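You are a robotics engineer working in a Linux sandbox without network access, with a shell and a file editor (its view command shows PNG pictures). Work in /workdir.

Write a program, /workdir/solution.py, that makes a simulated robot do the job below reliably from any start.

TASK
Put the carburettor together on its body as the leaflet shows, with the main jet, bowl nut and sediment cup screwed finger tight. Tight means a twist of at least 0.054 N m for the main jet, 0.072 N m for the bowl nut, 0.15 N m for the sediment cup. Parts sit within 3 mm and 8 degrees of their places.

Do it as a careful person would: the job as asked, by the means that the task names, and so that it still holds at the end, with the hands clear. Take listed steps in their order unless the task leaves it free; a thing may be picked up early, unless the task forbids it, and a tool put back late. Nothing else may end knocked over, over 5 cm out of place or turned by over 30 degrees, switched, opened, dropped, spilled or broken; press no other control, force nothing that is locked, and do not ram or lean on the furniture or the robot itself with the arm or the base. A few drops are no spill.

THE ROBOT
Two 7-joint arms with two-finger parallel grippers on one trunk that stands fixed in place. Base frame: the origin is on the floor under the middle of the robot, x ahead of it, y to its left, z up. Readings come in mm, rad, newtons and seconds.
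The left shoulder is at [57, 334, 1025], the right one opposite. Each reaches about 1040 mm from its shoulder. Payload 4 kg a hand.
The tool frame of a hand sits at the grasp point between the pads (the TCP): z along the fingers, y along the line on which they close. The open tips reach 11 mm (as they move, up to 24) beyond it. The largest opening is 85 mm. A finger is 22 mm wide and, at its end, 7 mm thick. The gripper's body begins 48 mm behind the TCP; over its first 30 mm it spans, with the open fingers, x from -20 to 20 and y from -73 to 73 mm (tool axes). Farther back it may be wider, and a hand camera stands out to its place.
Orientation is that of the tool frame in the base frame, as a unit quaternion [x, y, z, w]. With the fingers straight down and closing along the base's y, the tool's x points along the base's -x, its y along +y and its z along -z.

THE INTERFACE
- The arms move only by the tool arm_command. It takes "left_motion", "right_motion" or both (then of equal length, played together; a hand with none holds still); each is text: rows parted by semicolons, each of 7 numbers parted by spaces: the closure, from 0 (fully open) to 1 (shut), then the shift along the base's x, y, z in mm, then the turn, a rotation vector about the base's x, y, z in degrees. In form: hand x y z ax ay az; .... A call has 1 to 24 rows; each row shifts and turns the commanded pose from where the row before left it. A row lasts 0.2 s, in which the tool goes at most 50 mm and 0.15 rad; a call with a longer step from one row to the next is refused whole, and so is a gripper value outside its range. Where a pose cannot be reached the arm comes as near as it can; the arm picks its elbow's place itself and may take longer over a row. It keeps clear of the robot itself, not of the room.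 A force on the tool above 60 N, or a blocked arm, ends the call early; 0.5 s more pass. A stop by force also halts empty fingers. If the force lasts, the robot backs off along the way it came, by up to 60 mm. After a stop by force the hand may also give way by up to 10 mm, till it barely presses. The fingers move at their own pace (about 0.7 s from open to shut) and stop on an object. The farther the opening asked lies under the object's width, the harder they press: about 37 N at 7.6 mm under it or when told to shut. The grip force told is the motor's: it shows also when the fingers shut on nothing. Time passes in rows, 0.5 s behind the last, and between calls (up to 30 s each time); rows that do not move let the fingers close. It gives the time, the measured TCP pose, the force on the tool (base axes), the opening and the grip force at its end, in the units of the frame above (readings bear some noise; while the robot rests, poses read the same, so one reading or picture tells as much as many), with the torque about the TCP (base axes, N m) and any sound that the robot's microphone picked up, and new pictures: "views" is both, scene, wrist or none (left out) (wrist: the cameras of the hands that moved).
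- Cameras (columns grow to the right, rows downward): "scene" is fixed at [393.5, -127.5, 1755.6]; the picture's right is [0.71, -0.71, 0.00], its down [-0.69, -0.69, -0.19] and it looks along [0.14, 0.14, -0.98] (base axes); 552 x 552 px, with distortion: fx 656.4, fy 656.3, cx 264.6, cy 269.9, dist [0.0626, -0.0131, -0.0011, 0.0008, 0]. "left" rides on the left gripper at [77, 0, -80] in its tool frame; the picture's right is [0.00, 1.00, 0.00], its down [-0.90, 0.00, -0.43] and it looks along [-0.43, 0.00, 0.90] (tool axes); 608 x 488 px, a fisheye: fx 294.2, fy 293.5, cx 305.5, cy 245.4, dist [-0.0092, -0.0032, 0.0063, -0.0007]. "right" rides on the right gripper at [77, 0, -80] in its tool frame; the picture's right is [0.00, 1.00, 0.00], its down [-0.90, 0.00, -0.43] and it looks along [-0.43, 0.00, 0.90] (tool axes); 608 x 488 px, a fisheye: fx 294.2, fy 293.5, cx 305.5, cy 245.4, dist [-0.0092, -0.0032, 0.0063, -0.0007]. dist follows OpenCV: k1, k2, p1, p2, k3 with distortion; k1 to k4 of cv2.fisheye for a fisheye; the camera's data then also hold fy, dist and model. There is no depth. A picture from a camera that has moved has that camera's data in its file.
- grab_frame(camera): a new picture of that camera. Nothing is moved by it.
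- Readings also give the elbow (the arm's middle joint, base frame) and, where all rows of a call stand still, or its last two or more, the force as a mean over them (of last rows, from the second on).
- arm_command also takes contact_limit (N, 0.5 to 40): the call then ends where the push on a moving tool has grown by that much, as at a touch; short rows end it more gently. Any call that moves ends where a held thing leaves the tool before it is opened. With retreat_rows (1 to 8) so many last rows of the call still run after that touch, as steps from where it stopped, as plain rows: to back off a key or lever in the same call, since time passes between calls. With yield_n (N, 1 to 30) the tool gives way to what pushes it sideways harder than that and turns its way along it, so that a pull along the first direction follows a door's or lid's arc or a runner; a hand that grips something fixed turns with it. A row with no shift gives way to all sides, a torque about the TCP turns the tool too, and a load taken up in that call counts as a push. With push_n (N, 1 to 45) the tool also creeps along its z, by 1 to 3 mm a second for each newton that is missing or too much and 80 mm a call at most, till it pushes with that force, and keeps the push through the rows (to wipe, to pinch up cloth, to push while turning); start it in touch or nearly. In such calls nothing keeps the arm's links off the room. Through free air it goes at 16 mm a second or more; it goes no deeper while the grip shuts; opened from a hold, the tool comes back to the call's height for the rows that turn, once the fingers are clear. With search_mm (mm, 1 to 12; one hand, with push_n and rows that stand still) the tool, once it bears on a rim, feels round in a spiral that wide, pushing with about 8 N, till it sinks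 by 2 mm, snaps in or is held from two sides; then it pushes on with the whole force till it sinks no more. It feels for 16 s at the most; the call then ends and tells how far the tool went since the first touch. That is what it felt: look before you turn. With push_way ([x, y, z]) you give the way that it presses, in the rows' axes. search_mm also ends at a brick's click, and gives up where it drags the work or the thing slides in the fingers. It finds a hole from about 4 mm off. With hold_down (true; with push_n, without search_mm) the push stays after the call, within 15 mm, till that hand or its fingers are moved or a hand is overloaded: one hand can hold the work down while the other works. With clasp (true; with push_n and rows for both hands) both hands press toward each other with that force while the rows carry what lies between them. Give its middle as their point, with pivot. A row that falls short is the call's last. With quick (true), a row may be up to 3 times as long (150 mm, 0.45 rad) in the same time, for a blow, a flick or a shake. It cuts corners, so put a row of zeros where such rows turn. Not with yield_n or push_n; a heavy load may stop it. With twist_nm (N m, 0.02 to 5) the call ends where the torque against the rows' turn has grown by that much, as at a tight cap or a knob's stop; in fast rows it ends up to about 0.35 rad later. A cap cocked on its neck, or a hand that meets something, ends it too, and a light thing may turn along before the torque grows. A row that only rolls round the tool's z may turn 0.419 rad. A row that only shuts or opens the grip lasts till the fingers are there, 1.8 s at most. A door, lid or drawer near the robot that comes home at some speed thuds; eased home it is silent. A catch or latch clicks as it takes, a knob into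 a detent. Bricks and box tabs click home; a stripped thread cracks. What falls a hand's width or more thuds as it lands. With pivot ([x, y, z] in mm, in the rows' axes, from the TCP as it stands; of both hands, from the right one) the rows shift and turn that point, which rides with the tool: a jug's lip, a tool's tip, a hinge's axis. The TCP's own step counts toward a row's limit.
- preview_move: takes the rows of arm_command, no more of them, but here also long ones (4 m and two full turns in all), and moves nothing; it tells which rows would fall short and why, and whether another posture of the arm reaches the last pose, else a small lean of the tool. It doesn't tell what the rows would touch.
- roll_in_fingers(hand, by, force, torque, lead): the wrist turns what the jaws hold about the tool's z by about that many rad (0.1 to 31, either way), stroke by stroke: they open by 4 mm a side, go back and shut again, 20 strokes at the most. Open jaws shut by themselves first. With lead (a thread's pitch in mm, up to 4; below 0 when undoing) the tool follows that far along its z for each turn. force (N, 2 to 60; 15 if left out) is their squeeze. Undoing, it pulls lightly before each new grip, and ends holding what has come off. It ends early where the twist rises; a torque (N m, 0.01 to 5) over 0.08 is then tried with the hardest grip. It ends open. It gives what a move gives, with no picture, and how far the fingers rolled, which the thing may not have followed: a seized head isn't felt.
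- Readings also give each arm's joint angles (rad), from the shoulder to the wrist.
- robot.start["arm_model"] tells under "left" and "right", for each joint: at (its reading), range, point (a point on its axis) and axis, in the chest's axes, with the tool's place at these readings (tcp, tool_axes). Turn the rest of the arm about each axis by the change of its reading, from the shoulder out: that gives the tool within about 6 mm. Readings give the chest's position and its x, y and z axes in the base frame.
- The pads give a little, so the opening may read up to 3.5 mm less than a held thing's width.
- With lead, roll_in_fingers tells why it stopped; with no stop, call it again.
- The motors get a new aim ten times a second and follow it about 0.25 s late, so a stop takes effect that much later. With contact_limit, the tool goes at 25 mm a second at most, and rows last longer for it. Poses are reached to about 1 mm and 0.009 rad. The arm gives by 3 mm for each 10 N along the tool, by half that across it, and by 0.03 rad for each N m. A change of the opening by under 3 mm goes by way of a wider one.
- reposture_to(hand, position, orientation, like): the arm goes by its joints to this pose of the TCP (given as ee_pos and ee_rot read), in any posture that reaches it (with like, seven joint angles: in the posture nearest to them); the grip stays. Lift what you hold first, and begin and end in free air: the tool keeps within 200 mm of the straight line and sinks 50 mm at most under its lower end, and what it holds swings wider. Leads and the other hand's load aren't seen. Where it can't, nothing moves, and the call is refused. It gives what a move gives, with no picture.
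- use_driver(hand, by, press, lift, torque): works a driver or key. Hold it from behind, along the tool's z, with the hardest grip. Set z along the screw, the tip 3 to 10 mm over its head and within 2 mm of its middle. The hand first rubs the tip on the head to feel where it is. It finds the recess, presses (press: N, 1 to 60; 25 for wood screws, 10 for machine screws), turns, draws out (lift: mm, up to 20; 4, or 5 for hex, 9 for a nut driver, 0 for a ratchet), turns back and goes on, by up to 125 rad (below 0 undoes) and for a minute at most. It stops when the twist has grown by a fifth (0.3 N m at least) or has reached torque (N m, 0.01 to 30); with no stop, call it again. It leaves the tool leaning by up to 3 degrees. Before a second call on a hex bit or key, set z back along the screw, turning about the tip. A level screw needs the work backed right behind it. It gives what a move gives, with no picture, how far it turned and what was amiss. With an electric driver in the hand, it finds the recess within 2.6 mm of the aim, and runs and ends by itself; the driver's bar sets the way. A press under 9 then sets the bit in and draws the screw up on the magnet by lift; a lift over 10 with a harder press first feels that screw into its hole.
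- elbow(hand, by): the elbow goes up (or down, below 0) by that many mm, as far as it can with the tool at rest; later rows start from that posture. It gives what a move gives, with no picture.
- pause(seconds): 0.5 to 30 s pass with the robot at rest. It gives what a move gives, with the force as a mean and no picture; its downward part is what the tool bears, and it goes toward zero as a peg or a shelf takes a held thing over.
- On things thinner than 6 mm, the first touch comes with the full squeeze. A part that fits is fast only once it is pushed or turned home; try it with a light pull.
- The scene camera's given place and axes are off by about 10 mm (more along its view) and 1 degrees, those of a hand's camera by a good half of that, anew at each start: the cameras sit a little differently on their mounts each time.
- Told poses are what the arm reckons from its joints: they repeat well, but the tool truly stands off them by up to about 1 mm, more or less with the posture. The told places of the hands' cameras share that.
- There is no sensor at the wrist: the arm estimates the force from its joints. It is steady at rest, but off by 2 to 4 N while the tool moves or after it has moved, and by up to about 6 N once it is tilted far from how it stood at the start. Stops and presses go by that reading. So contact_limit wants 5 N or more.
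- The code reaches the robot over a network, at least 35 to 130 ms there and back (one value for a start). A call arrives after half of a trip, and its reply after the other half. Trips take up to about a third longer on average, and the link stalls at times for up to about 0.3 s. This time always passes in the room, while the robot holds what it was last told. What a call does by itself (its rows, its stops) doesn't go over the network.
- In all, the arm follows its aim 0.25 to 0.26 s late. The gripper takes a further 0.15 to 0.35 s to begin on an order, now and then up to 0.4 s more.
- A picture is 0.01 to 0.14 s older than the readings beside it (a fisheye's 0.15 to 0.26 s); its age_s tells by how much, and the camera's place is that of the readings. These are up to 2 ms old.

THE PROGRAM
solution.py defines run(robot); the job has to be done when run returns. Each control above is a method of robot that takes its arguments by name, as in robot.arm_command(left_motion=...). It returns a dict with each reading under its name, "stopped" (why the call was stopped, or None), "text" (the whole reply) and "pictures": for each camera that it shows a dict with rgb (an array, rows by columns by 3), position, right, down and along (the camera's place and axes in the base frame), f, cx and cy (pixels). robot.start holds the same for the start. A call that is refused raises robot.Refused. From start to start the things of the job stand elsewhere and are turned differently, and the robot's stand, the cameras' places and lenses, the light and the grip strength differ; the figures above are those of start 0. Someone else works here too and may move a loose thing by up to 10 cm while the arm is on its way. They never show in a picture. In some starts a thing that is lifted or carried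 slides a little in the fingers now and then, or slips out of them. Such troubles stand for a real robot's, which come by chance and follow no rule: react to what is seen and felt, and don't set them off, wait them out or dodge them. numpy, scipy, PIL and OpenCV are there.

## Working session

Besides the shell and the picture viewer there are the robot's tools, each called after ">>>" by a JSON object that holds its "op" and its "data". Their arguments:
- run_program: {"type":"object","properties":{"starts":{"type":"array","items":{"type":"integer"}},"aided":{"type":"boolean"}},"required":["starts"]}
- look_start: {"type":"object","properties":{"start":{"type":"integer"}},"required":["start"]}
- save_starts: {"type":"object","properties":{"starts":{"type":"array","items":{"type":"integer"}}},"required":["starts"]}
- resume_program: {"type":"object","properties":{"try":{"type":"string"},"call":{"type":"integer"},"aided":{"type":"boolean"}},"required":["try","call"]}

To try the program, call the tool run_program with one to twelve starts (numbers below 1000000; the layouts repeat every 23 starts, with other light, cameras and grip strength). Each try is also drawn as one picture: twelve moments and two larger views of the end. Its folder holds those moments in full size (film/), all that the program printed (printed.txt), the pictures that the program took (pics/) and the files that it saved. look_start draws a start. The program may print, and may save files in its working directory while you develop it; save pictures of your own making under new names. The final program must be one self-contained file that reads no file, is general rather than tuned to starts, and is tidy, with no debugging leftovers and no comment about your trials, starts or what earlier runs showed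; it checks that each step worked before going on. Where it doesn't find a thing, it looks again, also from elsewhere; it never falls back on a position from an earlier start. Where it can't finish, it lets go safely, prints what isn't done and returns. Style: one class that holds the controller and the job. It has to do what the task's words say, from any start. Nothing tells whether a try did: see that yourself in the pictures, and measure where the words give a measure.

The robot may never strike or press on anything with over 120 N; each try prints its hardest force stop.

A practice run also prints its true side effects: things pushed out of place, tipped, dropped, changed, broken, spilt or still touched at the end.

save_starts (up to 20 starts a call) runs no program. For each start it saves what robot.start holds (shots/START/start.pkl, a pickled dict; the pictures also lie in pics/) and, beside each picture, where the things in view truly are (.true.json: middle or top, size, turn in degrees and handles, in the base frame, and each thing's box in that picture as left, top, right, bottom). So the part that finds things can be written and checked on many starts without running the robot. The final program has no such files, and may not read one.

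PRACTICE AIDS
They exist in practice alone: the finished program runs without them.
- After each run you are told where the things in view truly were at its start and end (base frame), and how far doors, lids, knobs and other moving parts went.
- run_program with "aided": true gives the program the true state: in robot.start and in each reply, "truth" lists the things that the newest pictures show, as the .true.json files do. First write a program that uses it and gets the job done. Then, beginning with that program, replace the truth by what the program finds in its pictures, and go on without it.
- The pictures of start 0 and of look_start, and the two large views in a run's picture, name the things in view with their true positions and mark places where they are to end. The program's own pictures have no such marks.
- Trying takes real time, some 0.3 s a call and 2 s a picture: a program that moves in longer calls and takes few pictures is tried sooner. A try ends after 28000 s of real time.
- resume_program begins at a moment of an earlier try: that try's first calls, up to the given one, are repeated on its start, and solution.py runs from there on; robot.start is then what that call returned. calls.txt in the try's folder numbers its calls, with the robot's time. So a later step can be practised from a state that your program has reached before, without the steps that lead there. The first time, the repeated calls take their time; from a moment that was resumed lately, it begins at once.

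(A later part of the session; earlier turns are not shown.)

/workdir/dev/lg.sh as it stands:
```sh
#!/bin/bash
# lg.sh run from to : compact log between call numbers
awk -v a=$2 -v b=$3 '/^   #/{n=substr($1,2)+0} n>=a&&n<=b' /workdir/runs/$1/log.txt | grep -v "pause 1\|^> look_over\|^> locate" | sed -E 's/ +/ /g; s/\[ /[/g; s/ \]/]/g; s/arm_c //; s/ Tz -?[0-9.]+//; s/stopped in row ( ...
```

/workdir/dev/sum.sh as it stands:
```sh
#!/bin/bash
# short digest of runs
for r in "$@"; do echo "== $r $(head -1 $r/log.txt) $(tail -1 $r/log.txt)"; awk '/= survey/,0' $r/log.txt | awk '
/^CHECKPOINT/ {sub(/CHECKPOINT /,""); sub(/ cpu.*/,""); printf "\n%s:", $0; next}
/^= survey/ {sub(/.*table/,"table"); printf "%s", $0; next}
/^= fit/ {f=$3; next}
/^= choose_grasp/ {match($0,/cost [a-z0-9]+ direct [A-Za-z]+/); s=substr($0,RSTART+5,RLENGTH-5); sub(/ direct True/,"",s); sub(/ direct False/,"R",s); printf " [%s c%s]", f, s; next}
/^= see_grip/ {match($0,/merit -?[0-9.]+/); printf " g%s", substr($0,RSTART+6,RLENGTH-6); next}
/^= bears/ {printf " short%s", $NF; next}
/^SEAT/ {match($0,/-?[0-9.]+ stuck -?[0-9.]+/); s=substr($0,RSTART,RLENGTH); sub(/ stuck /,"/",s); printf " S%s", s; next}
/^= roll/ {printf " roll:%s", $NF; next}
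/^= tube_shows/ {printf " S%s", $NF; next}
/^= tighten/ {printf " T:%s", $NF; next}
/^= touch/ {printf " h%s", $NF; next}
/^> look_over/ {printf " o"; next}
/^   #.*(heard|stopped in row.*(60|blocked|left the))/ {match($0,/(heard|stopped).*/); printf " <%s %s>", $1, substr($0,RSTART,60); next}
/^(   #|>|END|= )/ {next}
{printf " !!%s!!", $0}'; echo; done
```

>>> {"op": "run_program", "data": {"starts": [2,4,6,13,18,20,21,22], "aided": true}}

```text
start 2: the program ran to its end; ended at 1831 s after 995 calls; force stops 0; side effects: none; picture: runs/037_start2/film.png
truly, at the start (base frame, mm): emulsion tube middle [569.0, 44.0, 750.0], turned 132.0 degrees; float needle middle [530.0, 32.0, 750.0], turned -11.0 degrees; float middle [525.0, 306.0, 748.0], turned 19.0 degrees; hinge pin middle [540.0, -13.0, 755.0], turned -33.0 degrees; bowl seal middle [672.0, -112.0, 759.0], turned -9.0 degrees; float bowl middle [798.0, -39.0, 755.0], turned -50.0 degrees; fibre washer middle [517.0, 195.0, 761.0], turned -43.0 degrees; fuel strainer middle [423.0, 77.0, 751.0], turned 133.0 degrees; cup seal middle [576.0, 141.0, 761.0], turned -43.0 degrees; main jet middle [582.0, -37.0, 754.0], turned 112.0 degrees; bowl nut middle [597.0, 205.0, 745.0], turned -173.0 degrees; sediment cup middle [777.0, -161.0, 756.0], turned -169.0 degrees; jet board middle [514.0, 162.0, 750.0], turned -43.0 degrees; notched rest middle [539.0, -13.0, 747.0], turned -33.0 degrees; seal board middle [672.0, -112.0, 749.0], turned -9.0 degrees; carburettor leaflet middle [823.0, 158.0, 873.0], turned -45.0 degrees
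truly, at the end (base frame, mm): float needle middle [668.0, 25.0, 804.0], turned -11.0 degrees; float middle [678.0, 35.0, 814.0], turned -46.0 degrees; bowl seal middle [679.0, 35.0, 801.0], turned 43.0 degrees; float bowl middle [679.0, 35.0, 817.0], turned -116.0 degrees; fibre washer middle [679.0, 35.0, 833.0], turned -46.0 degrees; fuel strainer middle [727.0, -13.0, 811.0], turned 128.0 degrees; cup seal middle [727.0, -13.0, 801.0], turned -45.0 degrees; main jet middle [679.0, 35.0, 829.0], turned 135.0 degrees; bowl nut middle [679.0, 35.0, 840.0], turned -11.0 degrees; sediment cup middle [727.0, -13.0, 819.0], turned 124.0 degrees; seal board middle [672.0, -112.0, 749.0], turned -9.0 degrees; carburettor leaflet middle [823.0, 158.0, 873.0], turned -45.0 degrees; notched rest middle [539.0, -13.0, 747.0], turned -33.0 degrees; jet board middle [514.0, 162.0, 750.0], turned -43.0 degrees

start 4: the program ran to its end; ended at 1405 s after 677 calls; force stops 0; side effects: none; picture: runs/037_start4/film.png
truly, at the start (base frame, mm): emulsion tube middle [243.0, -246.0, 750.0], turned -101.0 degrees; float needle middle [281.0, -599.0, 750.0], turned -16.0 degrees; float middle [474.0, -246.0, 748.0], turned -174.0 degrees; hinge pin middle [306.0, -532.0, 755.0], turned -73.0 degrees; bowl seal middle [389.0, -694.0, 759.0], turned -79.0 degrees; float bowl middle [382.0, -850.0, 755.0], turned 51.0 degrees; fibre washer middle [373.0, -295.0, 761.0], turned -85.0 degrees; fuel strainer middle [538.0, -201.0, 751.0], turned -178.0 degrees; cup seal middle [380.0, -375.0, 761.0], turned -85.0 degrees; main jet middle [438.0, -317.0, 754.0], turned -172.0 degrees; bowl nut middle [259.0, -356.0, 745.0], turned -134.0 degrees; sediment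 cup middle [247.0, -626.0, 756.0], turned -74.0 degrees; door lever middle [616.0, 162.0, 1021.0], turned to -0.0 degrees (shut 0.0, open 40.0); carburettor leaflet middle [594.0, -520.0, 873.0], turned -90.0 degrees; jet board middle [349.0, -318.0, 750.0], turned -85.0 degrees; notched rest middle [306.0, -532.0, 747.0], turned -73.0 degrees
truly, at the end (base frame, mm): emulsion tube middle [405.0, -505.0, 804.0], turned 147.0 degrees; float needle middle [390.0, -505.0, 804.0], turned 34.0 degrees; float middle [405.0, -505.0, 814.0], turned -91.0 degrees; hinge pin middle [385.0, -505.0, 819.0], turned 91.0 degrees; bowl seal middle [405.0, -505.0, 801.0], turned -97.0 degrees; float bowl middle [405.0, -505.0, 817.0], turned 104.0 degrees; fibre washer middle [406.0, -505.0, 833.0], turned -97.0 degrees; fuel strainer middle [405.0, -572.0, 811.0], turned 171.0 degrees; cup seal middle [405.0, -573.0, 801.0], turned -75.0 degrees; main jet middle [405.0, -505.0, 829.0], turned 151.0 degrees; bowl nut middle [405.0, -505.0, 840.0], turned 71.0 degrees; sediment cup middle [405.0, -573.0, 819.0], turned -35.0 degrees; carburettor leaflet middle [594.0, -520.0, 873.0], turned -90.0 degrees; notched rest middle [306.0, -532.0, 747.0], turned -73.0 degrees; seal board middle [389.0, -694.0, 749.0], turned -79.0 degrees; jet board middle [349.0, -318.0, 750.0], turned -85.0 degrees
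truly, parts that move: door lever turns from 0 (shut) to 40 (open) degrees: -0 at the start, -0 to -0 on the way, -0 at the end; door turns from 0 (shut) to 100 (open) degrees: 0 at the start, 0 to 0 on the way, 0 at the end

start 6: the program ran to its end; ended at 989 s after 441 calls; force stops 0; side effects: none; picture: runs/037_start6/film.png
truly, at the start (base frame, mm): emulsion tube middle [460.0, -152.0, 750.0], turned -150.0 degrees; float needle middle [323.0, -28.0, 750.0], turned 111.0 degrees; float middle [539.0, 125.0, 748.0], turned -71.0 degrees; hinge pin middle [272.0, -43.0, 755.0], turned -97.0 degrees; bowl seal middle [310.0, -364.0, 759.0], turned -76.0 degrees; float bowl middle [310.0, -504.0, 755.0], turned -171.0 degrees; fibre washer middle [401.0, 99.0, 761.0], turned -98.0 degrees; fuel strainer middle [239.0, 59.0, 751.0], turned 120.0 degrees; cup seal middle [390.0, 20.0, 761.0], turned -98.0 degrees; main jet middle [312.0, -243.0, 754.0], turned -101.0 degrees; bowl nut middle [254.0, -136.0, 745.0], turned 159.0 degrees; sediment cup middle [308.0, -154.0, 756.0], turned -167.0 degrees; carburettor leaflet middle [585.0, -203.0, 873.0], turned -87.0 degrees; seal board middle [310.0, -364.0, 749.0], turned -76.0 degrees; jet board middle [372.0, 83.0, 750.0], turned -98.0 degrees
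truly, at the end (base frame, mm): emulsion tube middle [405.0, -155.0, 804.0], turned -56.0 degrees; float needle middle [389.0, -155.0, 804.0], turned 53.0 degrees; float middle [404.0, -155.0, 814.0], turned -89.0 degrees; hinge pin middle [385.0, -155.0, 819.0], turned -90.0 degrees; bowl seal middle [501.0, -332.0, 765.0], turned -146.0 degrees; float bowl middle [310.0, -504.0, 755.0], turned -171.0 degrees; fibre washer middle [401.0, 99.0, 761.0], turned -98.0 degrees; fuel strainer middle [239.0, 59.0, 751.0], turned 120.0 degrees; cup seal middle [390.0, 20.0, 761.0], turned -98.0 degrees; main jet middle [405.0, -155.0, 829.0], turned -90.0 degrees; bowl nut middle [254.0, -136.0, 745.0], turned 159.0 degrees; sediment cup middle [308.0, -154.0, 756.0], turned -167.0 degrees; jet board middle [372.0, 83.0, 750.0], turned -98.0 degrees; carburettor leaflet middle [585.0, -203.0, 873.0], turned -87.0 degrees; notched rest middle [271.0, -43.0, 747.0], turned -97.0 degrees; door lever middle [616.0, 511.0, 1021.0], turned to -0.0 degrees (shut 0.0, open 40.0)
truly, parts that move: door lever turns from 0 (shut) to 40 (open) degrees: -0 at the start, -0 to -0 on the way, -0 at the end

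start 13: the program ran to its end; ended at 1391 s after 605 calls; force stops 0; side effects: none; picture: runs/037_start13/film.png
truly, at the start (base frame, mm): emulsion tube middle [696.0, -124.0, 750.0], turned 49.0 degrees; float needle middle [747.0, -186.0, 750.0], turned -122.0 degrees; float middle [570.0, 86.0, 748.0], turned -89.0 degrees; hinge pin middle [564.0, -90.0, 755.0], turned -22.0 degrees; bowl seal middle [783.0, -270.0, 759.0], turned -40.0 degrees; float bowl middle [617.0, -150.0, 755.0], turned 63.0 degrees; fibre washer middle [461.0, 77.0, 761.0], turned -46.0 degrees; fuel strainer middle [329.0, 95.0, 751.0], turned -37.0 degrees; cup seal middle [517.0, 19.0, 761.0], turned -46.0 degrees; main jet middle [384.0, 149.0, 754.0], turned -119.0 degrees; bowl nut middle [590.0, -25.0, 745.0], turned 49.0 degrees; sediment cup middle [760.0, -375.0, 756.0], turned 120.0 degrees; jet board middle [456.0, 45.0, 750.0], turned -46.0 degrees; notched rest middle [564.0, -90.0, 747.0], turned -22.0 degrees
truly, at the end (base frame, mm): float middle [678.0, -35.0, 814.0], turned -44.0 degrees; bowl seal middle [678.0, -36.0, 801.0], turned 44.0 degrees; float bowl middle [679.0, -35.0, 817.0], turned 85.0 degrees; fibre washer middle [679.0, -35.0, 833.0], turned -49.0 degrees; fuel strainer middle [726.0, -84.0, 811.0], turned -52.0 degrees; cup seal middle [727.0, -83.0, 801.0], turned -38.0 degrees; main jet middle [679.0, -35.0, 829.0], turned -105.0 degrees; bowl nut middle [679.0, -35.0, 840.0], turned 115.0 degrees; sediment cup middle [727.0, -83.0, 819.0], turned 147.0 degrees; carburettor leaflet middle [824.0, 97.0, 873.0], turned -45.0 degrees; notched rest middle [564.0, -90.0, 747.0], turned -22.0 degrees; seal board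 middle [783.0, -270.0, 749.0], turned -40.0 degrees; door lever middle [357.0, 585.0, 1021.0], turned to -0.0 degrees (shut 0.0, open 40.0); jet board middle [456.0, 45.0, 750.0], turned -46.0 degrees
truly, parts that move: door turns from 0 (shut) to 100 (open) degrees: 0 at the start, 0 to 0 on the way, 0 at the end; door lever turns from 0 (shut) to 40 (open) degrees: -0 at the start, -0 to -0 on the way, -0 at the end

start 18: the program ran to its end; ended at 1727 s after 481 calls; force stops 0; side effects: none; picture: runs/037_start18/film.png
truly, at the start (base frame, mm): emulsion tube middle [425.0, -86.0, 750.0], turned 176.0 degrees; float needle middle [362.0, -418.0, 750.0], turned -148.0 degrees; float middle [371.0, -473.0, 748.0], turned 20.0 degrees; hinge pin middle [386.0, -357.0, 755.0], turned -82.0 degrees; bowl seal middle [386.0, -603.0, 759.0], turned -59.0 degrees; float bowl middle [530.0, -653.0, 755.0], turned -161.0 degrees; fibre washer middle [490.0, -183.0, 761.0], turned -86.0 degrees; fuel strainer middle [364.0, -168.0, 751.0], turned 28.0 degrees; cup seal middle [496.0, -262.0, 761.0], turned -86.0 degrees; main jet middle [476.0, -74.0, 754.0], turned 4.0 degrees; bowl nut middle [336.0, -263.0, 745.0], turned -138.0 degrees; sediment cup middle [556.0, -745.0, 756.0], turned 43.0 degrees; seal board middle [386.0, -603.0, 749.0], turned -59.0 degrees; notched rest middle [385.0, -357.0, 747.0], turned -82.0 degrees; jet board middle [465.0, -205.0, 750.0], turned -86.0 degrees; carburettor leaflet middle [690.0, -409.0, 873.0], turned -90.0 degrees
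truly, at the end (base frame, mm): emulsion tube middle [592.0, -328.0, 743.0], turned -5.0 degrees; float needle middle [362.0, -418.0, 750.0], turned -148.0 degrees; float middle [371.0, -473.0, 748.0], turned 20.0 degrees; hinge pin middle [386.0, -357.0, 755.0], turned -82.0 degrees; bowl seal middle [386.0, -603.0, 759.0], turned -59.0 degrees; float bowl middle [530.0, -653.0, 755.0], turned -161.0 degrees; fibre washer middle [490.0, -183.0, 761.0], turned -86.0 degrees; fuel strainer middle [364.0, -168.0, 751.0], turned 28.0 degrees; cup seal middle [496.0, -262.0, 761.0], turned -86.0 degrees; main jet middle [476.0, -74.0, 754.0], turned 4.0 degrees; bowl nut middle [336.0, -263.0, 745.0], turned -138.0 degrees; sediment cup middle [556.0, -745.0, 756.0], turned 43.0 degrees; seal board middle [386.0, -603.0, 749.0], turned -59.0 degrees
truly, parts that move: light switch rocker turns from -7 (shut) to 7 (open) degrees: 7 at the start, 7 to 7 on the way, 7 at the end; door lever turns from 0 (shut) to 40 (open) degrees: -0 at the start, -0 to -0 on the way, -0 at the end

start 20: the program ran to its end; ended at 1409 s after 641 calls; force stops 0; side effects: none; picture: runs/037_start20/film.png
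truly, at the start (base frame, mm): emulsion tube middle [395.0, -193.0, 750.0], turned -90.0 degrees; float needle middle [236.0, -340.0, 750.0], turned -84.0 degrees; float middle [265.0, -170.0, 748.0], turned 148.0 degrees; hinge pin middle [308.0, -440.0, 755.0], turned -78.0 degrees; bowl seal middle [288.0, -737.0, 759.0], turned -104.0 degrees; float bowl middle [416.0, -670.0, 755.0], turned 144.0 degrees; fibre washer middle [367.0, -291.0, 761.0], turned -92.0 degrees; fuel strainer middle [273.0, -605.0, 751.0], turned 69.0 degrees; cup seal middle [365.0, -371.0, 761.0], turned -92.0 degrees; main jet middle [269.0, -510.0, 754.0], turned 117.0 degrees; bowl nut middle [356.0, -232.0, 757.0], turned 140.0 degrees; sediment cup middle [375.0, -822.0, 756.0], turned 82.0 degrees; carburettor leaflet middle [587.0, -633.0, 873.0], turned -90.0 degrees; door lever middle [616.0, 162.0, 1021.0], turned to -0.0 degrees (shut 0.0, open 40.0); notched rest middle [308.0, -440.0, 747.0], turned -78.0 degrees; seal board middle [288.0, -737.0, 749.0], turned -104.0 degrees
truly, at the end (base frame, mm): float needle middle [390.0, -505.0, 804.0], turned 34.0 degrees; float middle [406.0, -505.0, 814.0], turned -91.0 degrees; hinge pin middle [385.0, -505.0, 819.0], turned -89.0 degrees; bowl seal middle [405.0, -505.0, 801.0], turned 1.0 degrees; float bowl middle [405.0, -504.0, 817.0], turned -164.0 degrees; fibre washer middle [405.0, -505.0, 833.0], turned -94.0 degrees; fuel strainer middle [405.0, -573.0, 811.0], turned 126.0 degrees; cup seal middle [406.0, -573.0, 801.0], turned -83.0 degrees; main jet middle [405.0, -505.0, 829.0], turned 149.0 degrees; bowl nut middle [405.0, -505.0, 840.0], turned 1.0 degrees; sediment cup middle [405.0, -573.0, 819.0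], turned 124.0 degrees; carburettor leaflet middle [587.0, -633.0, 873.0], turned -90.0 degrees; notched rest middle [307.0, -440.0, 747.0], turned -78.0 degrees; seal board middle [288.0, -737.0, 749.0], turned -104.0 degrees; jet board middle [341.0, -310.0, 750.0], turned -92.0 degrees; door middle [616.0, 450.0, 999.0], turned to 0.0 degrees (shut 0.0, open 100.0)
truly, parts that move: door lever turns from 0 (shut) to 40 (open) degrees: -0 at the start, -0 to -0 on the way, -0 at the end; door turns from 0 (shut) to 100 (open) degrees: 0 at the start, 0 to 0 on the way, 0 at the end

start 21: the program ran to its end; ended at 1927 s after 673 calls; force stops 0; side effects: none; picture: runs/037_start21/film.png
truly, at the start (base frame, mm): emulsion tube middle [294.0, -342.0, 750.0], turned 100.0 degrees; float needle middle [336.0, -327.0, 743.0], turned -1.0 degrees; float middle [531.0, -211.0, 748.0], turned -91.0 degrees; hinge pin middle [315.0, -418.0, 755.0], turned -123.0 degrees; bowl seal middle [437.0, -631.0, 759.0], turned -108.0 degrees; float bowl middle [533.0, -741.0, 755.0], turned 116.0 degrees; fibre washer middle [430.0, -258.0, 761.0], turned -91.0 degrees; fuel strainer middle [522.0, -516.0, 751.0], turned -112.0 degrees; cup seal middle [428.0, -338.0, 761.0], turned -91.0 degrees; main jet middle [322.0, -261.0, 754.0], turned -133.0 degrees; bowl nut middle [319.0, -571.0, 745.0], turned -29.0 degrees; sediment cup middle [320.0, -777.0, 756.0], turned -145.0 degrees; seal board middle [437.0, -631.0, 749.0], turned -108.0 degrees; light switch rocker middle [736.0, -150.0, 1243.0], turned to 7.0 degrees (shut -7.0, open 7.0); carburettor leaflet middle [644.0, -470.0, 873.0], turned -90.0 degrees; door lever middle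 [666.0, 211.0, 1021.0], turned to -0.0 degrees (shut 0.0, open 40.0)
truly, at the end (base frame, mm): emulsion tube middle [455.0, -455.0, 804.0], turned 5.0 degrees; float needle middle [336.0, -327.0, 743.0], turned -1.0 degrees; float middle [531.0, -211.0, 748.0], turned -91.0 degrees; hinge pin middle [315.0, -418.0, 755.0], turned -123.0 degrees; bowl seal middle [437.0, -631.0, 759.0], turned -108.0 degrees; float bowl middle [533.0, -741.0, 755.0], turned 116.0 degrees; fibre washer middle [430.0, -258.0, 761.0], turned -91.0 degrees; fuel strainer middle [522.0, -516.0, 751.0], turned -112.0 degrees; cup seal middle [428.0, -338.0, 761.0], turned -91.0 degrees; main jet middle [455.0, -455.0, 829.0], turned -151.0 degrees; bowl nut middle [319.0, -571.0, 745.0], turned -29.0 degrees; sediment cup middle [320.0, -777.0, 756.0], turned -145.0 degrees; jet board middle [403.0, -277.0, 750.0], turned -91.0 degrees; carburettor leaflet middle [644.0, -470.0, 873.0], turned -90.0 degrees; notched rest middle [315.0, -418.0, 747.0], turned -123.0 degrees; seal board middle [437.0, -631.0, 749.0], turned -108.0 degrees
truly, parts that move: light switch rocker turns from -7 (shut) to 7 (open) degrees: 7 at the start, 7 to 7 on the way, 7 at the end; door lever turns from 0 (shut) to 40 (open) degrees: -0 at the start, -0 to -0 on the way, -0 at the end

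start 22: the program ran to its end; ended at 1328 s after 575 calls; force stops 0; side effects: float carb float is still touched; picture: runs/037_start22/film.png
truly, at the start (base frame, mm): emulsion tube middle [395.0, 71.0, 750.0], turned 154.0 degrees; float needle middle [600.0, 18.0, 750.0], turned -93.0 degrees; float middle [804.0, -160.0, 748.0], turned -25.0 degrees; hinge pin middle [561.0, -47.0, 755.0], turned -45.0 degrees; bowl seal middle [658.0, -195.0, 759.0], turned -43.0 degrees; float bowl middle [849.0, -334.0, 755.0], turned -62.0 degrees; fibre washer middle [515.0, 114.0, 761.0], turned -45.0 degrees; fuel strainer middle [567.0, -99.0, 751.0], turned 68.0 degrees; cup seal middle [572.0, 57.0, 761.0], turned -45.0 degrees; main jet middle [528.0, -115.0, 754.0], turned 135.0 degrees; bowl nut middle [507.0, 280.0, 745.0], turned 175.0 degrees; sediment cup middle [781.0, -229.0, 756.0], turned 138.0 degrees; jet board middle [511.0, 82.0, 750.0], turned -45.0 degrees; notched rest middle [560.0, -47.0, 747.0], turned -45.0 degrees; carburettor leaflet middle [737.0, 168.0, 873.0], turned -43.0 degrees; seal board middle [658.0, -195.0, 749.0], turned -43.0 degrees
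truly, at the end (base frame, mm): float middle [874.0, -226.0, 748.0], turned -34.0 degrees; hinge pin middle [561.0, -47.0, 755.0], turned -45.0 degrees; bowl seal middle [658.0, -195.0, 759.0], turned -43.0 degrees; float bowl middle [849.0, -334.0, 755.0], turned -62.0 degrees; fibre washer middle [515.0, 114.0, 761.0], turned -45.0 degrees; fuel strainer middle [567.0, -99.0, 751.0], turned 68.0 degrees; cup seal middle [572.0, 57.0, 761.0], turned -45.0 degrees; main jet middle [679.0, -35.0, 829.0], turned 134.0 degrees; bowl nut middle [507.0, 280.0, 745.0], turned 175.0 degrees; sediment cup middle [781.0, -229.0, 756.0], turned 138.0 degrees; seal board middle [658.0, -195.0, 749.0], turned -43.0 degrees; notched rest middle [560.0, -47.0, 747.0], turned -45.0 degrees; carburettor leaflet middle [737.0, 168.0, 873.0], turned -43.0 degrees
```

```bash
cd /workdir && dev/sum.sh runs/037_* | cut -c1-620
```

```text
== runs/037_start13 BEGIN 04:43:42 END cpu 169 real 2195
table 740.36 missing []
emulsion tube 55: [0.35 c11] g0.26 g0.24 g0.24 STrue
main jet 88: [0.31 c1] g0.24 g0.16 g0.19 roll:True T:True h0.20
float needle 135: [0.33 c0] g0.31 g0.30 g0.19 S0.24/0.23
float 175: [0.53 c0] g0.52 g0.46 g0.48 S0.51/0.52
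hinge pin 212: [0.25 c1] g0.37 g0.20 g0.19 short5.1 g0.26 short-0.0 S0.19/0.24
bowl seal 260: [0.66 c16] g0.53 g0.53 g0.51 S0.55/0.56
float bowl 322: [0.44 c0] g0.31 g0.31 g0.31 S0.43/0.43
fibre washer 364: [0.56 c1] g0.46 g0.40 g0.32 S0.53/0.54
bowl nut 400: [0.41 c14] g0.31 g0.40 g0.33 roll:True T:True h-0.20
fuel strainer 463: [0.40 c0] g0.34 g0.30 g0.32 S0.39/0.39
cup seal 500: [0.61 c0] g0.57 g0.50 g0.46 S0.44/0.42
sediment cup 542: [0.36 c0] g0.30 g0.23 g0.22 roll:False T:True h0.00 !!The carburettor is together.!!
== runs/037_start18 BEGIN 04:44:13 END cpu 1418 real 3239
table 740.36 missing []
emulsion tube 57: [0.35 c0] g0.24 <#77 heard: thud> !!emulsion tube: it slipped out of the fingers!! SFalse o [0.33 c133R] [0.33 c63R] !!emulsion tube: it has been moved!! o [0.31 cinf direct None] [0.31 cinf direct None] !!emulsion tube: the hand cannot get at it!! [0.32 cinf direct None] [0.32 cinf direct None] !!emulsion tube: the hand cannot get at it!! [0.31 cinf direct None] [0.31 cinf direct None] !!emulsion tube: the hand cannot get at it!! [0.31 cinf direct None] [0.31 cinf direct None] !!emulsion tube: the hand cannot get at it!! o o o o o o o o o o o o o o [-0.99 cinf direct None] [-0.99 cinf direct No
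== runs/037_start2 BEGIN 04:44:13 END cpu 287 real 2740
table 739.86 missing []
emulsion tube 55: [0.37 c2] g0.31 g0.15 g0.18 STrue
main jet 96: [0.33 c2] g0.28 g0.19 g0.18 roll:True T:True h0.26
float needle 144: [0.37 c0] g0.41 g0.35 g0.21 S0.28/0.21
float 188: [0.57 c55R] g0.57 [0.58 c3] g0.55 g0.26 g0.28 short5.8 g0.25 short24.0 g0.24 short5.4 g0.24 short5.3 g0.26 short5.2 g0.27 short23.1 g0.23 short24.3 g0.25 short5.3 !!float: it does not go in!! [0.52 c4] g0.47 g0.51 g0.51 S0.50/0.50
hinge pin 353: o o o [0.27 cinf direct None] !!hinge pin: the hand cannot get at it!! [0.28 cinf direct None] !!hinge pin: the hand cannot get at it!! [0.26 cinf direct None] !!hinge pin: the hand cannot get at it!! o o o o o o o o o o o [0.25 c1] g0.27 g0.24 g0.24 short5.5 g0.30 short3.6 g0.34 short3.2 S0.26/0.24
bowl seal 568: [0.65 c16] g0.53 g0.43 g0.39 S0.55/0.54
float bowl 634: [0.50 c55R] g0.43 [0.40 c2] g0.31 g0.33 g0.30 S0.45/0.45
fibre washer 704: [0.55 c0] g0.49 g0.43 g0.38 S0.53/0.52
bowl nut 740: [0.43 c51R] g0.44 [0.46 c3] g0.53 g0.41 g0.32 roll:True T:True h0.26
fuel strainer 825: [0.40 c4] g0.34 g0.31 g0.32 S0.38/0.40
cup seal 861: [0.62 c0] g0.59 g0.48 g0.51 S0.45/0.45
sediment cup 903: [0.43 c6] g0.34 g0.10 g0.11 short6.3 g0.11 short6.7 !!sediment cup: it has slid in the fingers!! [0.43 c6] g0.32 g0.19 g0.22 roll:True T:True h0.49 !!The carburettor is together.!!
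== runs/037_start20 BEGIN 04:44:14 END cpu 184 real 2097
table 740.06 missing []
emulsion tube 60: [0.38 c0] g0.25 g0.24 g0.21 STrue
main jet 93: [0.29 c0] g0.18 g0.16 g0.18 short0.5 roll:True T:True h0.10
float needle 138: [0.32 c62R] g0.35 [0.30 c0] g0.30 g0.24 g0.07 S0.27/0.20
float 204: [0.56 c6] g0.50 g0.48 g0.49 short-0.2 S0.51/0.52
hinge pin 240: [0.22 c1] g0.37 g0.31 g0.35 short0.3 S0.20/0.22
bowl seal 275: [0.65 c16] g0.56 g0.41 g0.41 S0.55/0.55
float bowl 342: [0.47 c0] !!float bowl: it has been moved!! o [0.48 c0] g0.37 g0.32 g0.32 short0.8 S0.40/0.39
fibre washer 401: [0.56 c1] g0.49 g0.38 g0.34 short0.5 S0.48/0.48
bowl nut 438: [0.29 c8] g0.41 g0.39 g0.32 short0.5 roll:True T:True h-0.20
fuel strainer 500: [0.34 c0] g0.30 g0.27 g0.28 short0.0 S0.36/0.38
cup seal 538: [0.62 c0] g0.59 g0.50 g0.43 S0.43/0.40
sediment cup 581: [0.34 c0] g0.25 g0.18 g0.17 roll:True T:True h0.30 !!The carburettor is together.!!
== runs/037_start21 BEGIN 04:43:42 END cpu 1035 real 3204
table 740.16 missing []
emulsion tube 57: [0.39 c46R] g0.18 [0.37 c0] g0.29 g0.24 g0.23 STrue
main jet 120: [0.32 c0] g0.21 g0.17 g0.17 short0.2 roll:True T:True h0.30
float needle 173: [0.29 cinf direct None] !!float needle: the hand cannot get at it!! [0.31 cinf direct None] !!float needle: the hand cannot get at it!! [0.32 cinf direct None] !!float needle: the hand cannot get at it!! [0.31 cinf direct None] !!float needle: the hand cannot get at it!! [0.31 cinf direct None] !!float needle: the hand cannot get at it!! o o o o o o o o o o o o o o [-0.78 cinf direct None] !!float needle: the hand cannot get at it!! o o o o o o o o o o o o o o [0.09 cinf direct None] !!float needle: the hand cannot get at it!! o [0.19 cinf direct None] !!float needle: the hand cannot get at it!!
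== runs/037_start22 BEGIN 04:43:43 END cpu 624 real 2314
table 739.76 missing []
emulsion tube 55: [0.36 c0] !!emulsion tube: it slipped out of the fingers!! [0.37 c0] g0.21 g0.19 g0.17 STrue
main jet 108: [0.31 c1] g0.21 g0.19 g0.18 roll:True T:True h0.30
float needle 152: [0.32 c0] g0.35 g0.36 g0.09 S-0.05/-0.06 S-0.05/-0.07 !!float needle: it is not in its seat!! S-0.05/-0.05 S-0.04/-0.05 o [0.30 cinf direct None] !!float needle: the hand cannot get at it!! o [0.20 c73R] !!float needle: the fingers missed it!! S-0.06/-0.01 S-0.04/-0.04 o o o o o o o o o o o o o o [0.10 c57R] !!float needle: it has been moved!! [0.24 c57R] !!float needle: the fingers met something!! [0.26 c57R] !!float needle: it has been moved!! [0.30 c57R] !!float needle: the fingers met something!! [0.27 c58R] !!float needle: the fingers missed it!! o [0.24 c63R] !!float needle: the fingers me
== runs/037_start4 BEGIN 04:43:42 END cpu 184 real 2271
table 739.96 missing []
emulsion tube 57: [0.36 c55R] g0.23 [0.35 c0] g0.24 g0.16 g0.19 STrue
main jet 116: [0.31 c1] g0.27 g0.19 g0.22 roll:True T:True h0.70
float needle 174: [0.32 c0] g0.27 g0.22 g0.15 S0.20/0.20
float 209: [0.53 c2] g0.42 g0.47 g0.47 S0.53/0.53
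hinge pin 248: [0.24 c3] g0.44 g0.36 g0.44 short1.8 S0.16/0.17
bowl seal 284: [0.66 c16] g0.11 g0.39 g0.38 short4.9 !!bowl seal: it met something over its seat!! !!While making room: it met something over the table!! !!While making room: it met something over the table!! !!While making room: it met something over the table!! !!While making room: it met something over the table!! !!While making room: it met something over the table!! [0.70 c20] g0.62 g0.59 g0.55 S0.55/0.54
float bowl 390: [0.44 c0] g0.36 g0.34 g0.35 short0.4 S0.43/0.45
fibre washer 426: [0.55 c1] g0.47 g0.36 g0.35 S0.53/0.51
bowl nut 463: [0.45 c61R] g0.49 [0.43 c1] g0.46 g0.41 g0.32 short0.1 roll:True T:True h-0.10
fuel strainer 550: [0.36 c0] g0.34 g0.31 g0.30 short0.0 S0.39/0.38
cup seal 586: [0.61 c0] g0.58 g0.52 g0.51 S0.44/0.43
sediment cup 628: [0.42 c0] g0.29 g0.22 g0.22 short0.7 roll:True T:True h0.30 !!The carburettor is together.!!
== runs/037_start6 BEGIN 04:44:14 END cpu 358 real 1712
table 740.06 missing []
emulsion tube 57: [0.24 c53R] g0.07 [0.43 c0] g0.19 g0.24 g0.25 STrue
main jet 119: [0.33 c1] g0.22 g0.19 g0.20 short0.6 roll:True T:True h0.20
float needle 168: [0.42 c0] g0.41 g0.36 g0.11 S0.26/0.26
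float 206: [0.41 c0] g0.50 g0.47 g0.48 S0.49/0.48
hinge pin 244: o [0.30 c1] g0.41 g0.34 g0.42 short2.1 S0.21/0.23
bowl seal 290: [0.60 c17] g0.57 g0.50 g0.49 S0.11/0.14 S0.10/0.14 !!bowl seal: it is not in its seat!! o o o o o o o o o o o o o o o o o o o o o o o o o o !!bowl seal: it is not to be found!! !!Not put in: bowl seal, float bowl, fibre washer, bowl nut, fuel strainer, cup seal, sediment cup!!
```

```bash
cd /workdir && dev/lg.sh 037_start6 290 365 | head -90
```

```text
 #291 570 1 [387.4 -165.7 888.2] [103.3 9.8] F [-1.5 0. -0.1] g 60.1 0.1 
 #292 573 11 [320.2 -356.7 827.4] [37.7 -10.1] F [0.2 -1.6 1.2] g 60.1 0.1 
 #295 578 14 [316.6 -372. 826.9] [-53. -9.7] F [0.1 -0.3 1.] g 60.1 0.0 
= fit 0.60 bowl seal at [310.49 -363.82 758.96] tilt 0 | err [0.5 0.2 -0.] true tilt 0
= choose_grasp bowl seal cost 17 direct True (array([-0. , 26.95, 20.91]), array([91., 0.]))
> pick bowl seal
 #298 587 6 [337. -358.3 804.3] [-76.4 0.1] F [-0.6 -0.8 0.9] g 60.1 0.0 
 #299 588 1 [337.2 -358. 804.4] [-76.4 0.1] F [-1. -0.4 0.] g 15.5 0.0 
 #300 589 1 [336.4 -357. 792.2] [-76.4 0.] F [-0.8 -0.5 1.5] g 15.5 0.1 
 #303 592 7 cl [336.9 -357.1 779.2] [-76.5 -0.2] F [-1. -0.2 0.1] g 15.5 0.1 
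 #304 594 1 [336.9 -357.1 779.3] [-76.5 -0.2] F [-1.3 -0.2 0.5] g 4.3 26.3 
 #306 596 4 [336.6 -357.3 785.3] [-76.5 -0.2] F [-1.4 0.3 -0.7] g 4.3 26.6 
 #307 597 3 [336.4 -357.8 804.] [-76.6 -0.] F [-1.1 -0.6 0.] g 4.3 27.0 
= see_grip [0.43 27.04 18.47] [0.3 -0.] merit 0.57 bowl seal at [310.2 -364.14 785.89] tilt 0 | err [1.2 -1.1 0.9] true tilt 1
> insert bowl seal
 #310 602 13 [405. -127.5 866.4] [-0.1 0.1] F [-0.9 -0.2 0.] g 4.3 27.0 
= see_grip [0.48 27.07 18.45] [0.1 0.1] merit 0.50 bowl seal at [405.6 -154.8 848.25] tilt 0 | err [1.6 0.2 1.2] true tilt 1
 #313 606 8 cl [405.1 -127.7 852.4] [-0.1 -0.2] F [-0.1 0.2 0.6] g 4.3 26.6 
= see_grip [0.48 27.09 18.55] [0. 0.1] merit 0.49 bowl seal at [405.45 -154.96 833.96] tilt 0 | err [1.4 0. 2.] true tilt 1
 #316 609 4 cl [403.8 -127.3 845.4] [-0.1 0.2] F [-0.1 0.3 1.1] g 4.3 26.5 
 #317 609 1 [405.2 -127.5 845.7] [-0.1 0.2] F [0.1 -0.3 1.2] g 4.3 26.6 
 #318 610 1 [405.2 -127.8 845.9] [0.2 -0.6] F [0.1 0.2 1.6] g 4.3 26.5 
 #319 611 1 [405.2 -127.8 846.1] [0.2 -0.6] F [-0.3 -0.1 1.8] g 7.9 0.1 
 #320 613 6 [405.2 -127.9 880.6] [0.2 -0.6] F [-0.7 -0.8 0.2] g 7.9 0.0 
 #321 615 1 [405.2 -127.9 880.5] [0.2 -0.6] F [-0.6 -0.6 0.2] g 74.5 0.0 
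 #322 616 3 [405.7 -155. 864.5] [-0.2 -0.1] F [-1.6 -0.9 0.4] g 74.9 0.1 
 #323 617 4 [404.7 -153.9 827.3] [-0.2 -0.2] F [-0.8 -1.4 1.] g 74.9 0.0 
 #324 619 4 cl [405.1 -155.3 818.2] [0.1 -0.] F [-0.3 -1.3 1.2] g 74.9 0.0 
 #325 620 1 [405.4 -156.2 820.2] [0.1 -0.] F [-1. -2.8 2.4] g 60.5 1.6 
 #326 621 1 [405.4 -154.6 819.3] [0.1 -0.] F [-0.2 -0.3 0.4] g 64.4 0.6 
 #327 622 2 [405.1 -155. 829.4] [0.1 0.3] F [-0.5 -0.9 0.2] g 64.4 0.2 
 #328 623 1 [405.2 -155.1 829.4] [0.1 0.2] F [0. -0.7 0.7] g 55.1 0.0 
 #329 625 6 cl [405. -154.5 821.1] [0.1 -0.] F [0.2 0.1 1.9] g 55.1 0.1 STOP6 the force on the tool change
= tamp 61.4
 #330 626 5 [404.3 -154.4 870.4] [0.1 -0.] F [-0.5 -1.5 -0.4] g 55.1 0.0 
 #331 628 1 [404.3 -154.3 870.4] [0.1 -0.] F [-0.5 -1.4 -0.4] g 74.5 0.0 
 #332 631 14 [406.3 -154.3 864.8] [89.8 0.2] F [-1.5 0.5 0.6] g 74.5 0.0 
 #333 632 4 [405.1 -154.6 826.8] [89.7 -0.1] F [-0.8 -0.1 0.5] g 74.5 0.1 
 #334 634 4 cl [405. -154.5 818.7] [90.3 -0.2] F [-0.8 0.7 0.6] g 74.5 0.1 
 #335 635 1 [405.3 -154.8 819.1] [90.2 -0.2] F [-0.4 -0.2 1.7] g 59.0 0.3 
 #336 636 1 [405.1 -154.8 819.] [90.2 -0.2] F [-0.6 0.1 1.] g 64.4 0.1 
 #337 637 2 [405. -154.5 829.8] [90.2 -0.1] F [-1.2 -0.5 0.2] g 64.4 0.0 
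 #338 638 1 [405.1 -154.4 829.8] [90.2 -0.2] F [-0.5 -0.4 0.1] g 55.1 0.0 
 #339 639 1 [405.1 -154.5 829.] [90.2 -0.2] F [-1.2 -0.6 0.6] g 55.1 0.0 
 #340 641 6 cl [405. -154.7 820.1] [89.9 0.2] F [-1.9 -1.7 5.] g 55.4 0.3 
= tamp 60.4
 #341 642 5 [405. -154.9 868.6] [89.9 0.1] F [-1. -0.3 0.4] g 55.1 0.1 
> seated bowl seal
 #342 647 20 [397. -145.4 869.9] [-48.2 9.8] F [-1.8 0.2 0.3] g 55.1 0.0 
 #345 654 22 [407.3 -166.8 869.6] [102.3 10.2] F [-1.6 1.3 0.7] g 55.1 0.1 
SEAT bowl seal 0.11 stuck 0.14 (array([-0.51, 0.52, 10.45]), 5) | true (array([177.37, 95.86, -36.06]), 125)
 #348 658 12 [394.8 -160.3 869.7] [26.8 10.2] F [-1.5 0.8 1.] g 55.1 0.0 
SEAT bowl seal 0.10 stuck 0.14 (array([0.17, -0.14, 4.74]), 2) | true (array([177.37, 95.86, -36.06]), 125)
bowl seal: it is not in its seat
> recover
 #351 661 1 [395.1 -160.2 869.8] [26.9 10.2] F [-1.8 0.4 0.9] g 59.0 0.1 
 #352 663 5 [389.8 -162.3 899.7] [26.8 10.2] F [-0.8 -0.3 0.] g 59.0 0.0 
 #353 663 1 [389.8 -162.6 899.5] [26.9 10.2] F [-0.5 -0.2 -0.2] g 59.0 0.2 
 #354 666 12 [411.8 243.2 887.4] [58.4 9.8] F [-2. -0.2 0.1] g 59.0 0.0 
= fit 0.00 bowl seal at [306.48 -367.84 758.95] tilt 0 | err [-194.5 -35.8 -6.1] true tilt 125
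= fit 0.11 bowl seal at [669.53 310.96 741.05] tilt 0 | err [168.5 643. -23.9] true tilt 125
 #357 675 24 [404.9 -588.5 887.8] [-36.9 9.9] F [-0.4 -1. 1.2] g 59.0 0.1 
= fit 0.00 bowl seal at [306.48 -367.84 758.95] tilt 0 | err [-194.5 -35.8 -6.1] true tilt 125
= fit 0.11 bowl seal at [669.53 310.96 741.05] tilt 0 | err [168.5 643. -23.9] true tilt 125
 #360 682 16 [240.2 -66.4 887.7] [55.5 10.3] F [-0.6 0.3 0.8] g 59.0 0.1 
= fit 0.00 bowl seal at [306.48 -367.84 758.95] tilt 0 | err [-194.5 -35.8 -6.1] true tilt 125
= fit 0.11 bowl seal at [669.53 310.96 741.05] tilt 0 | err [168.5 643. -23.9] true tilt 125
= fit -0.96 bowl seal at [188.82 19.05 741.06] tilt 0 | err [-312.2 351.1 -23.9] true tilt 125
 #363 689 9 [280.3 -289.3 887.7] [10.7 -9.9] F [-0.1 0.2 0.8] g 59.0 0.1 
= fit -0.08 bowl seal at [305.52 -368.36 758.95] tilt 0 | err [-195.5 -36.4 -6.] true tilt 125
= fit -0.35 bowl seal at [382.25 -174.73 741.05] tilt 0 | err [-118.7 157.3 -23.9] true tilt 125
= fit -0.96 bowl seal at [188.68 19.05 741.06] tilt 0 | err [-312.3 351. -23.9] true tilt 125
```

```bash
cd /workdir && ls runs/037_start6/film | head -20; sed -n 318,346p runs/037_start6/calls.txt | cut -c1-150; cat dev/show.py; cat dev/sheet.py
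```

```text
00_0s.png
01_24s.png
02_46s.png
03_77s.png
04_142s.png
05_183s.png
06_233s.png
07_395s.png
08_491s.png
09_641s.png
10_798s.png
11_989s.png
318 610.1 s arm_command
319 611.4 s arm_command
320 613.1 s arm_command
321 614.7 s arm_command
322 615.9 s arm_command
323 617.3 s arm_command
324 618.6 s arm_command
325 619.8 s arm_command
326 620.8 s arm_command
327 621.8 s arm_command
328 622.9 s arm_command
329 625.0 s arm_command
330 626.5 s arm_command
331 627.7 s arm_command
332 631.1 s arm_command
333 632.4 s arm_command
334 633.9 s arm_command
335 635.1 s arm_command
336 636.0 s arm_command
337 637.0 s arm_command
338 638.1 s arm_command
339 638.9 s arm_command
340 640.7 s arm_command
341 642.2 s arm_command
342 647.4 s arm_command
343 648.5 s pause
344 648.5 s grab_frame
345 653.9 s arm_command
346 654.9 s pause
from sheet import *
import sys
S=pickle.load(open(sys.argv[1]+'/shots.pkl','rb'))
half=float(sys.argv[2]) if len(sys.argv)>2 else 40
if len(sys.argv)>3: S=[S[int(i)] for i in sys.argv[3].split(',')]
n=380 if len(S)>6 else 500
ims=[virtual(p,p['P']+p['R']@[3,4,22],half,n,up=tuple(-p['R'][:,2]))[0] for p in S]
sheet(ims,4 if len(S)>6 else 3,'/workdir/v/a.png',[p['tag'] for p in S])
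import sys,pickle,cv2,numpy as np
def sheet(ims,cols,out,labels=None):
    ims=[np.ascontiguousarray(i) for i in ims]
    if labels:
        for i,l in zip(ims,labels): cv2.putText(i,str(l),(4,14),0,0.45,(255,0,255),1)
    h=max(i.shape[0] for i in ims); w=max(i.shape[1] for i in ims)
    ims=[np.pad(i,((0,h-i.shape[0]),(0,w-i.shape[1]),(0,0))) for i in ims]
    while len(ims)%cols: ims.append(ims[0]*0)
    cv2.imwrite(out,np.vstack([np.hstack(ims[i:i+cols]) for i in range(0,len(ims),cols)])[:,:,::-1])
def zoom(im,c,r,k):
    M=np.float32([[k,0,(r-c[0])*k],[0,k,(r-c[1])*k]]); return cv2.warpAffine(im,M,(int(2*r*k),int(2*r*k)),flags=cv2.INTER_CUBIC)
from base import *
def virtual(p,target,half,n=600,up=(0,0,1)):
    "pinhole crop looking at target, half = half width in mm at the target"
    t=np.array(p['position'],float); z=np.array(target)-t; D=np.linalg.norm(z); z/=D
    x=np.cross(z,up); 
    if np.linalg.norm(x)<0.05: x=np.cross(z,(1,0,0))
    x/=np.linalg.norm(x); y=np.cross(z,x)
    a=(np.arange(n)-n/2+.5)/n*2*half
    G=np.array(target)+a[None,:,None]*x+a[:,None,None]*y
    m=project(p,G).astype(np.float32)
    im=cv2.remap(p['rgb'],m[...,0],m[...,1],cv2.INTER_CUBIC)
    def pr(X):
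        d=np.asarray(X,float)-t; s=D/(d@z); return np.stack([(d@x*s/half+1)*n/2-.5,(d@y*s/half+1)*n/2-.5],-1)
    return im,pr
def draw(im,uv,col=(255,0,0)):
    for u in np.reshape(uv,(-1,2)):
        if np.isfinite(u).all() and abs(u).max()<5000: cv2.circle(im,(int(u[0]*16),int(u[1]*16)),12,col,-1,cv2.LINE_AA,4)
def ortho(p,c,z,half,n=600):
    a=(np.arange(n)-n/2+.5)/n*2*half
    G=np.stack(np.broadcast_arrays(c[0]-a[:,None],c[1]-a[None,:],z+0.),-1); m=project(p,G).astype(np.float32)
    return cv2.remap(p['rgb'],m[...,0],m[...,1],cv2.INTER_CUBIC)
```

View /workdir/runs/037_start6/film.png

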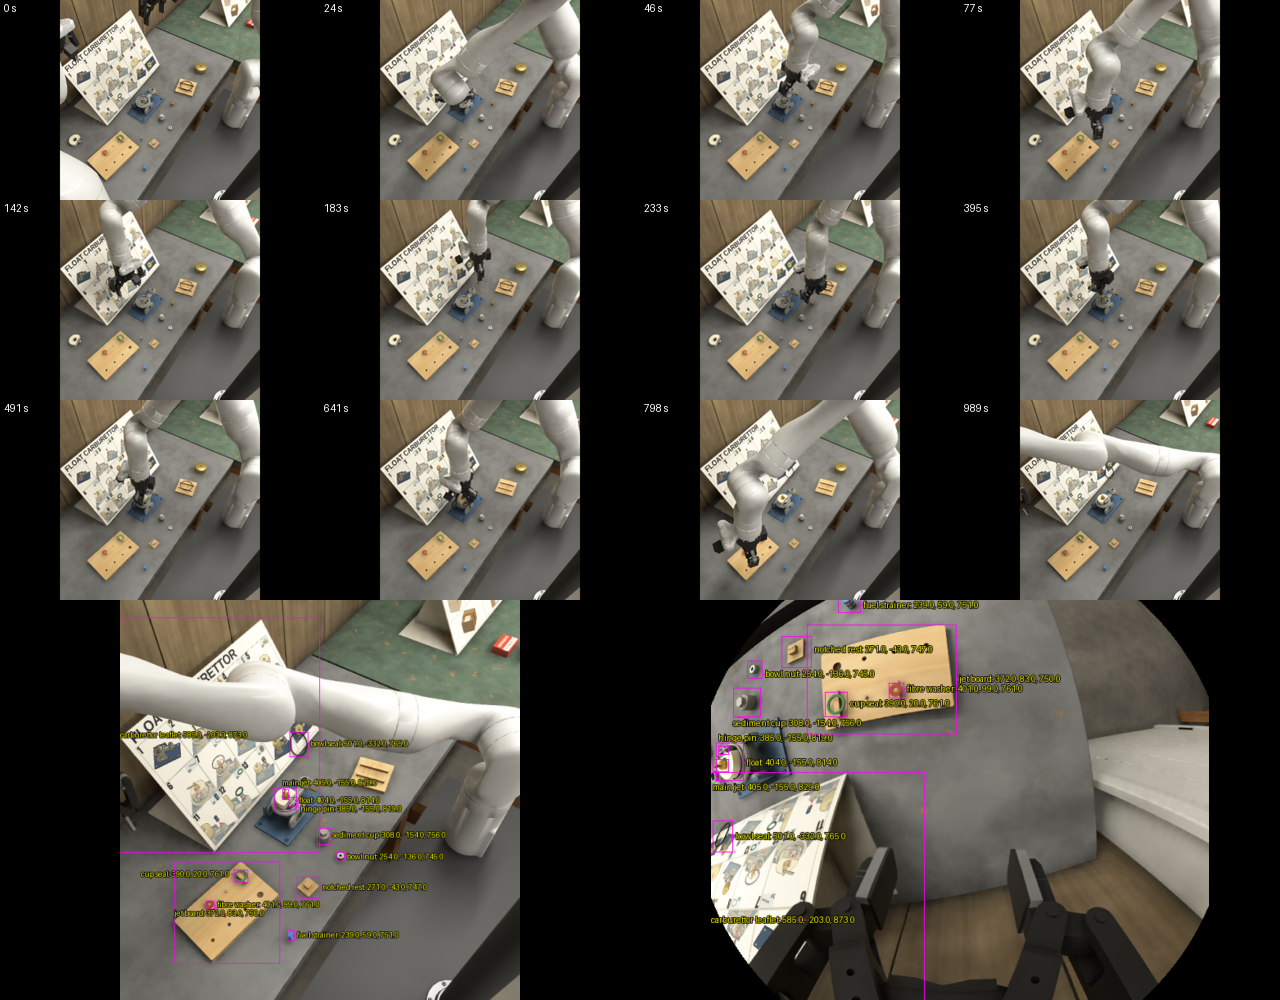

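```bash
cd /workdir && python3 -c "
import cv2
im=cv2.imread('runs/037_start6/film/09_641s.png'); print(im.shape)
h,w=im.shape[:2]; c=im[int(h*.15):int(h*.7),int(w*.25):int(w*.8)]
cv2.imwrite('v/a.png',cv2.resize(c,None,fx=2.5,fy=2.5,interpolation=cv2.INTER_CUBIC))"
```

```text
(400, 640, 3)
```

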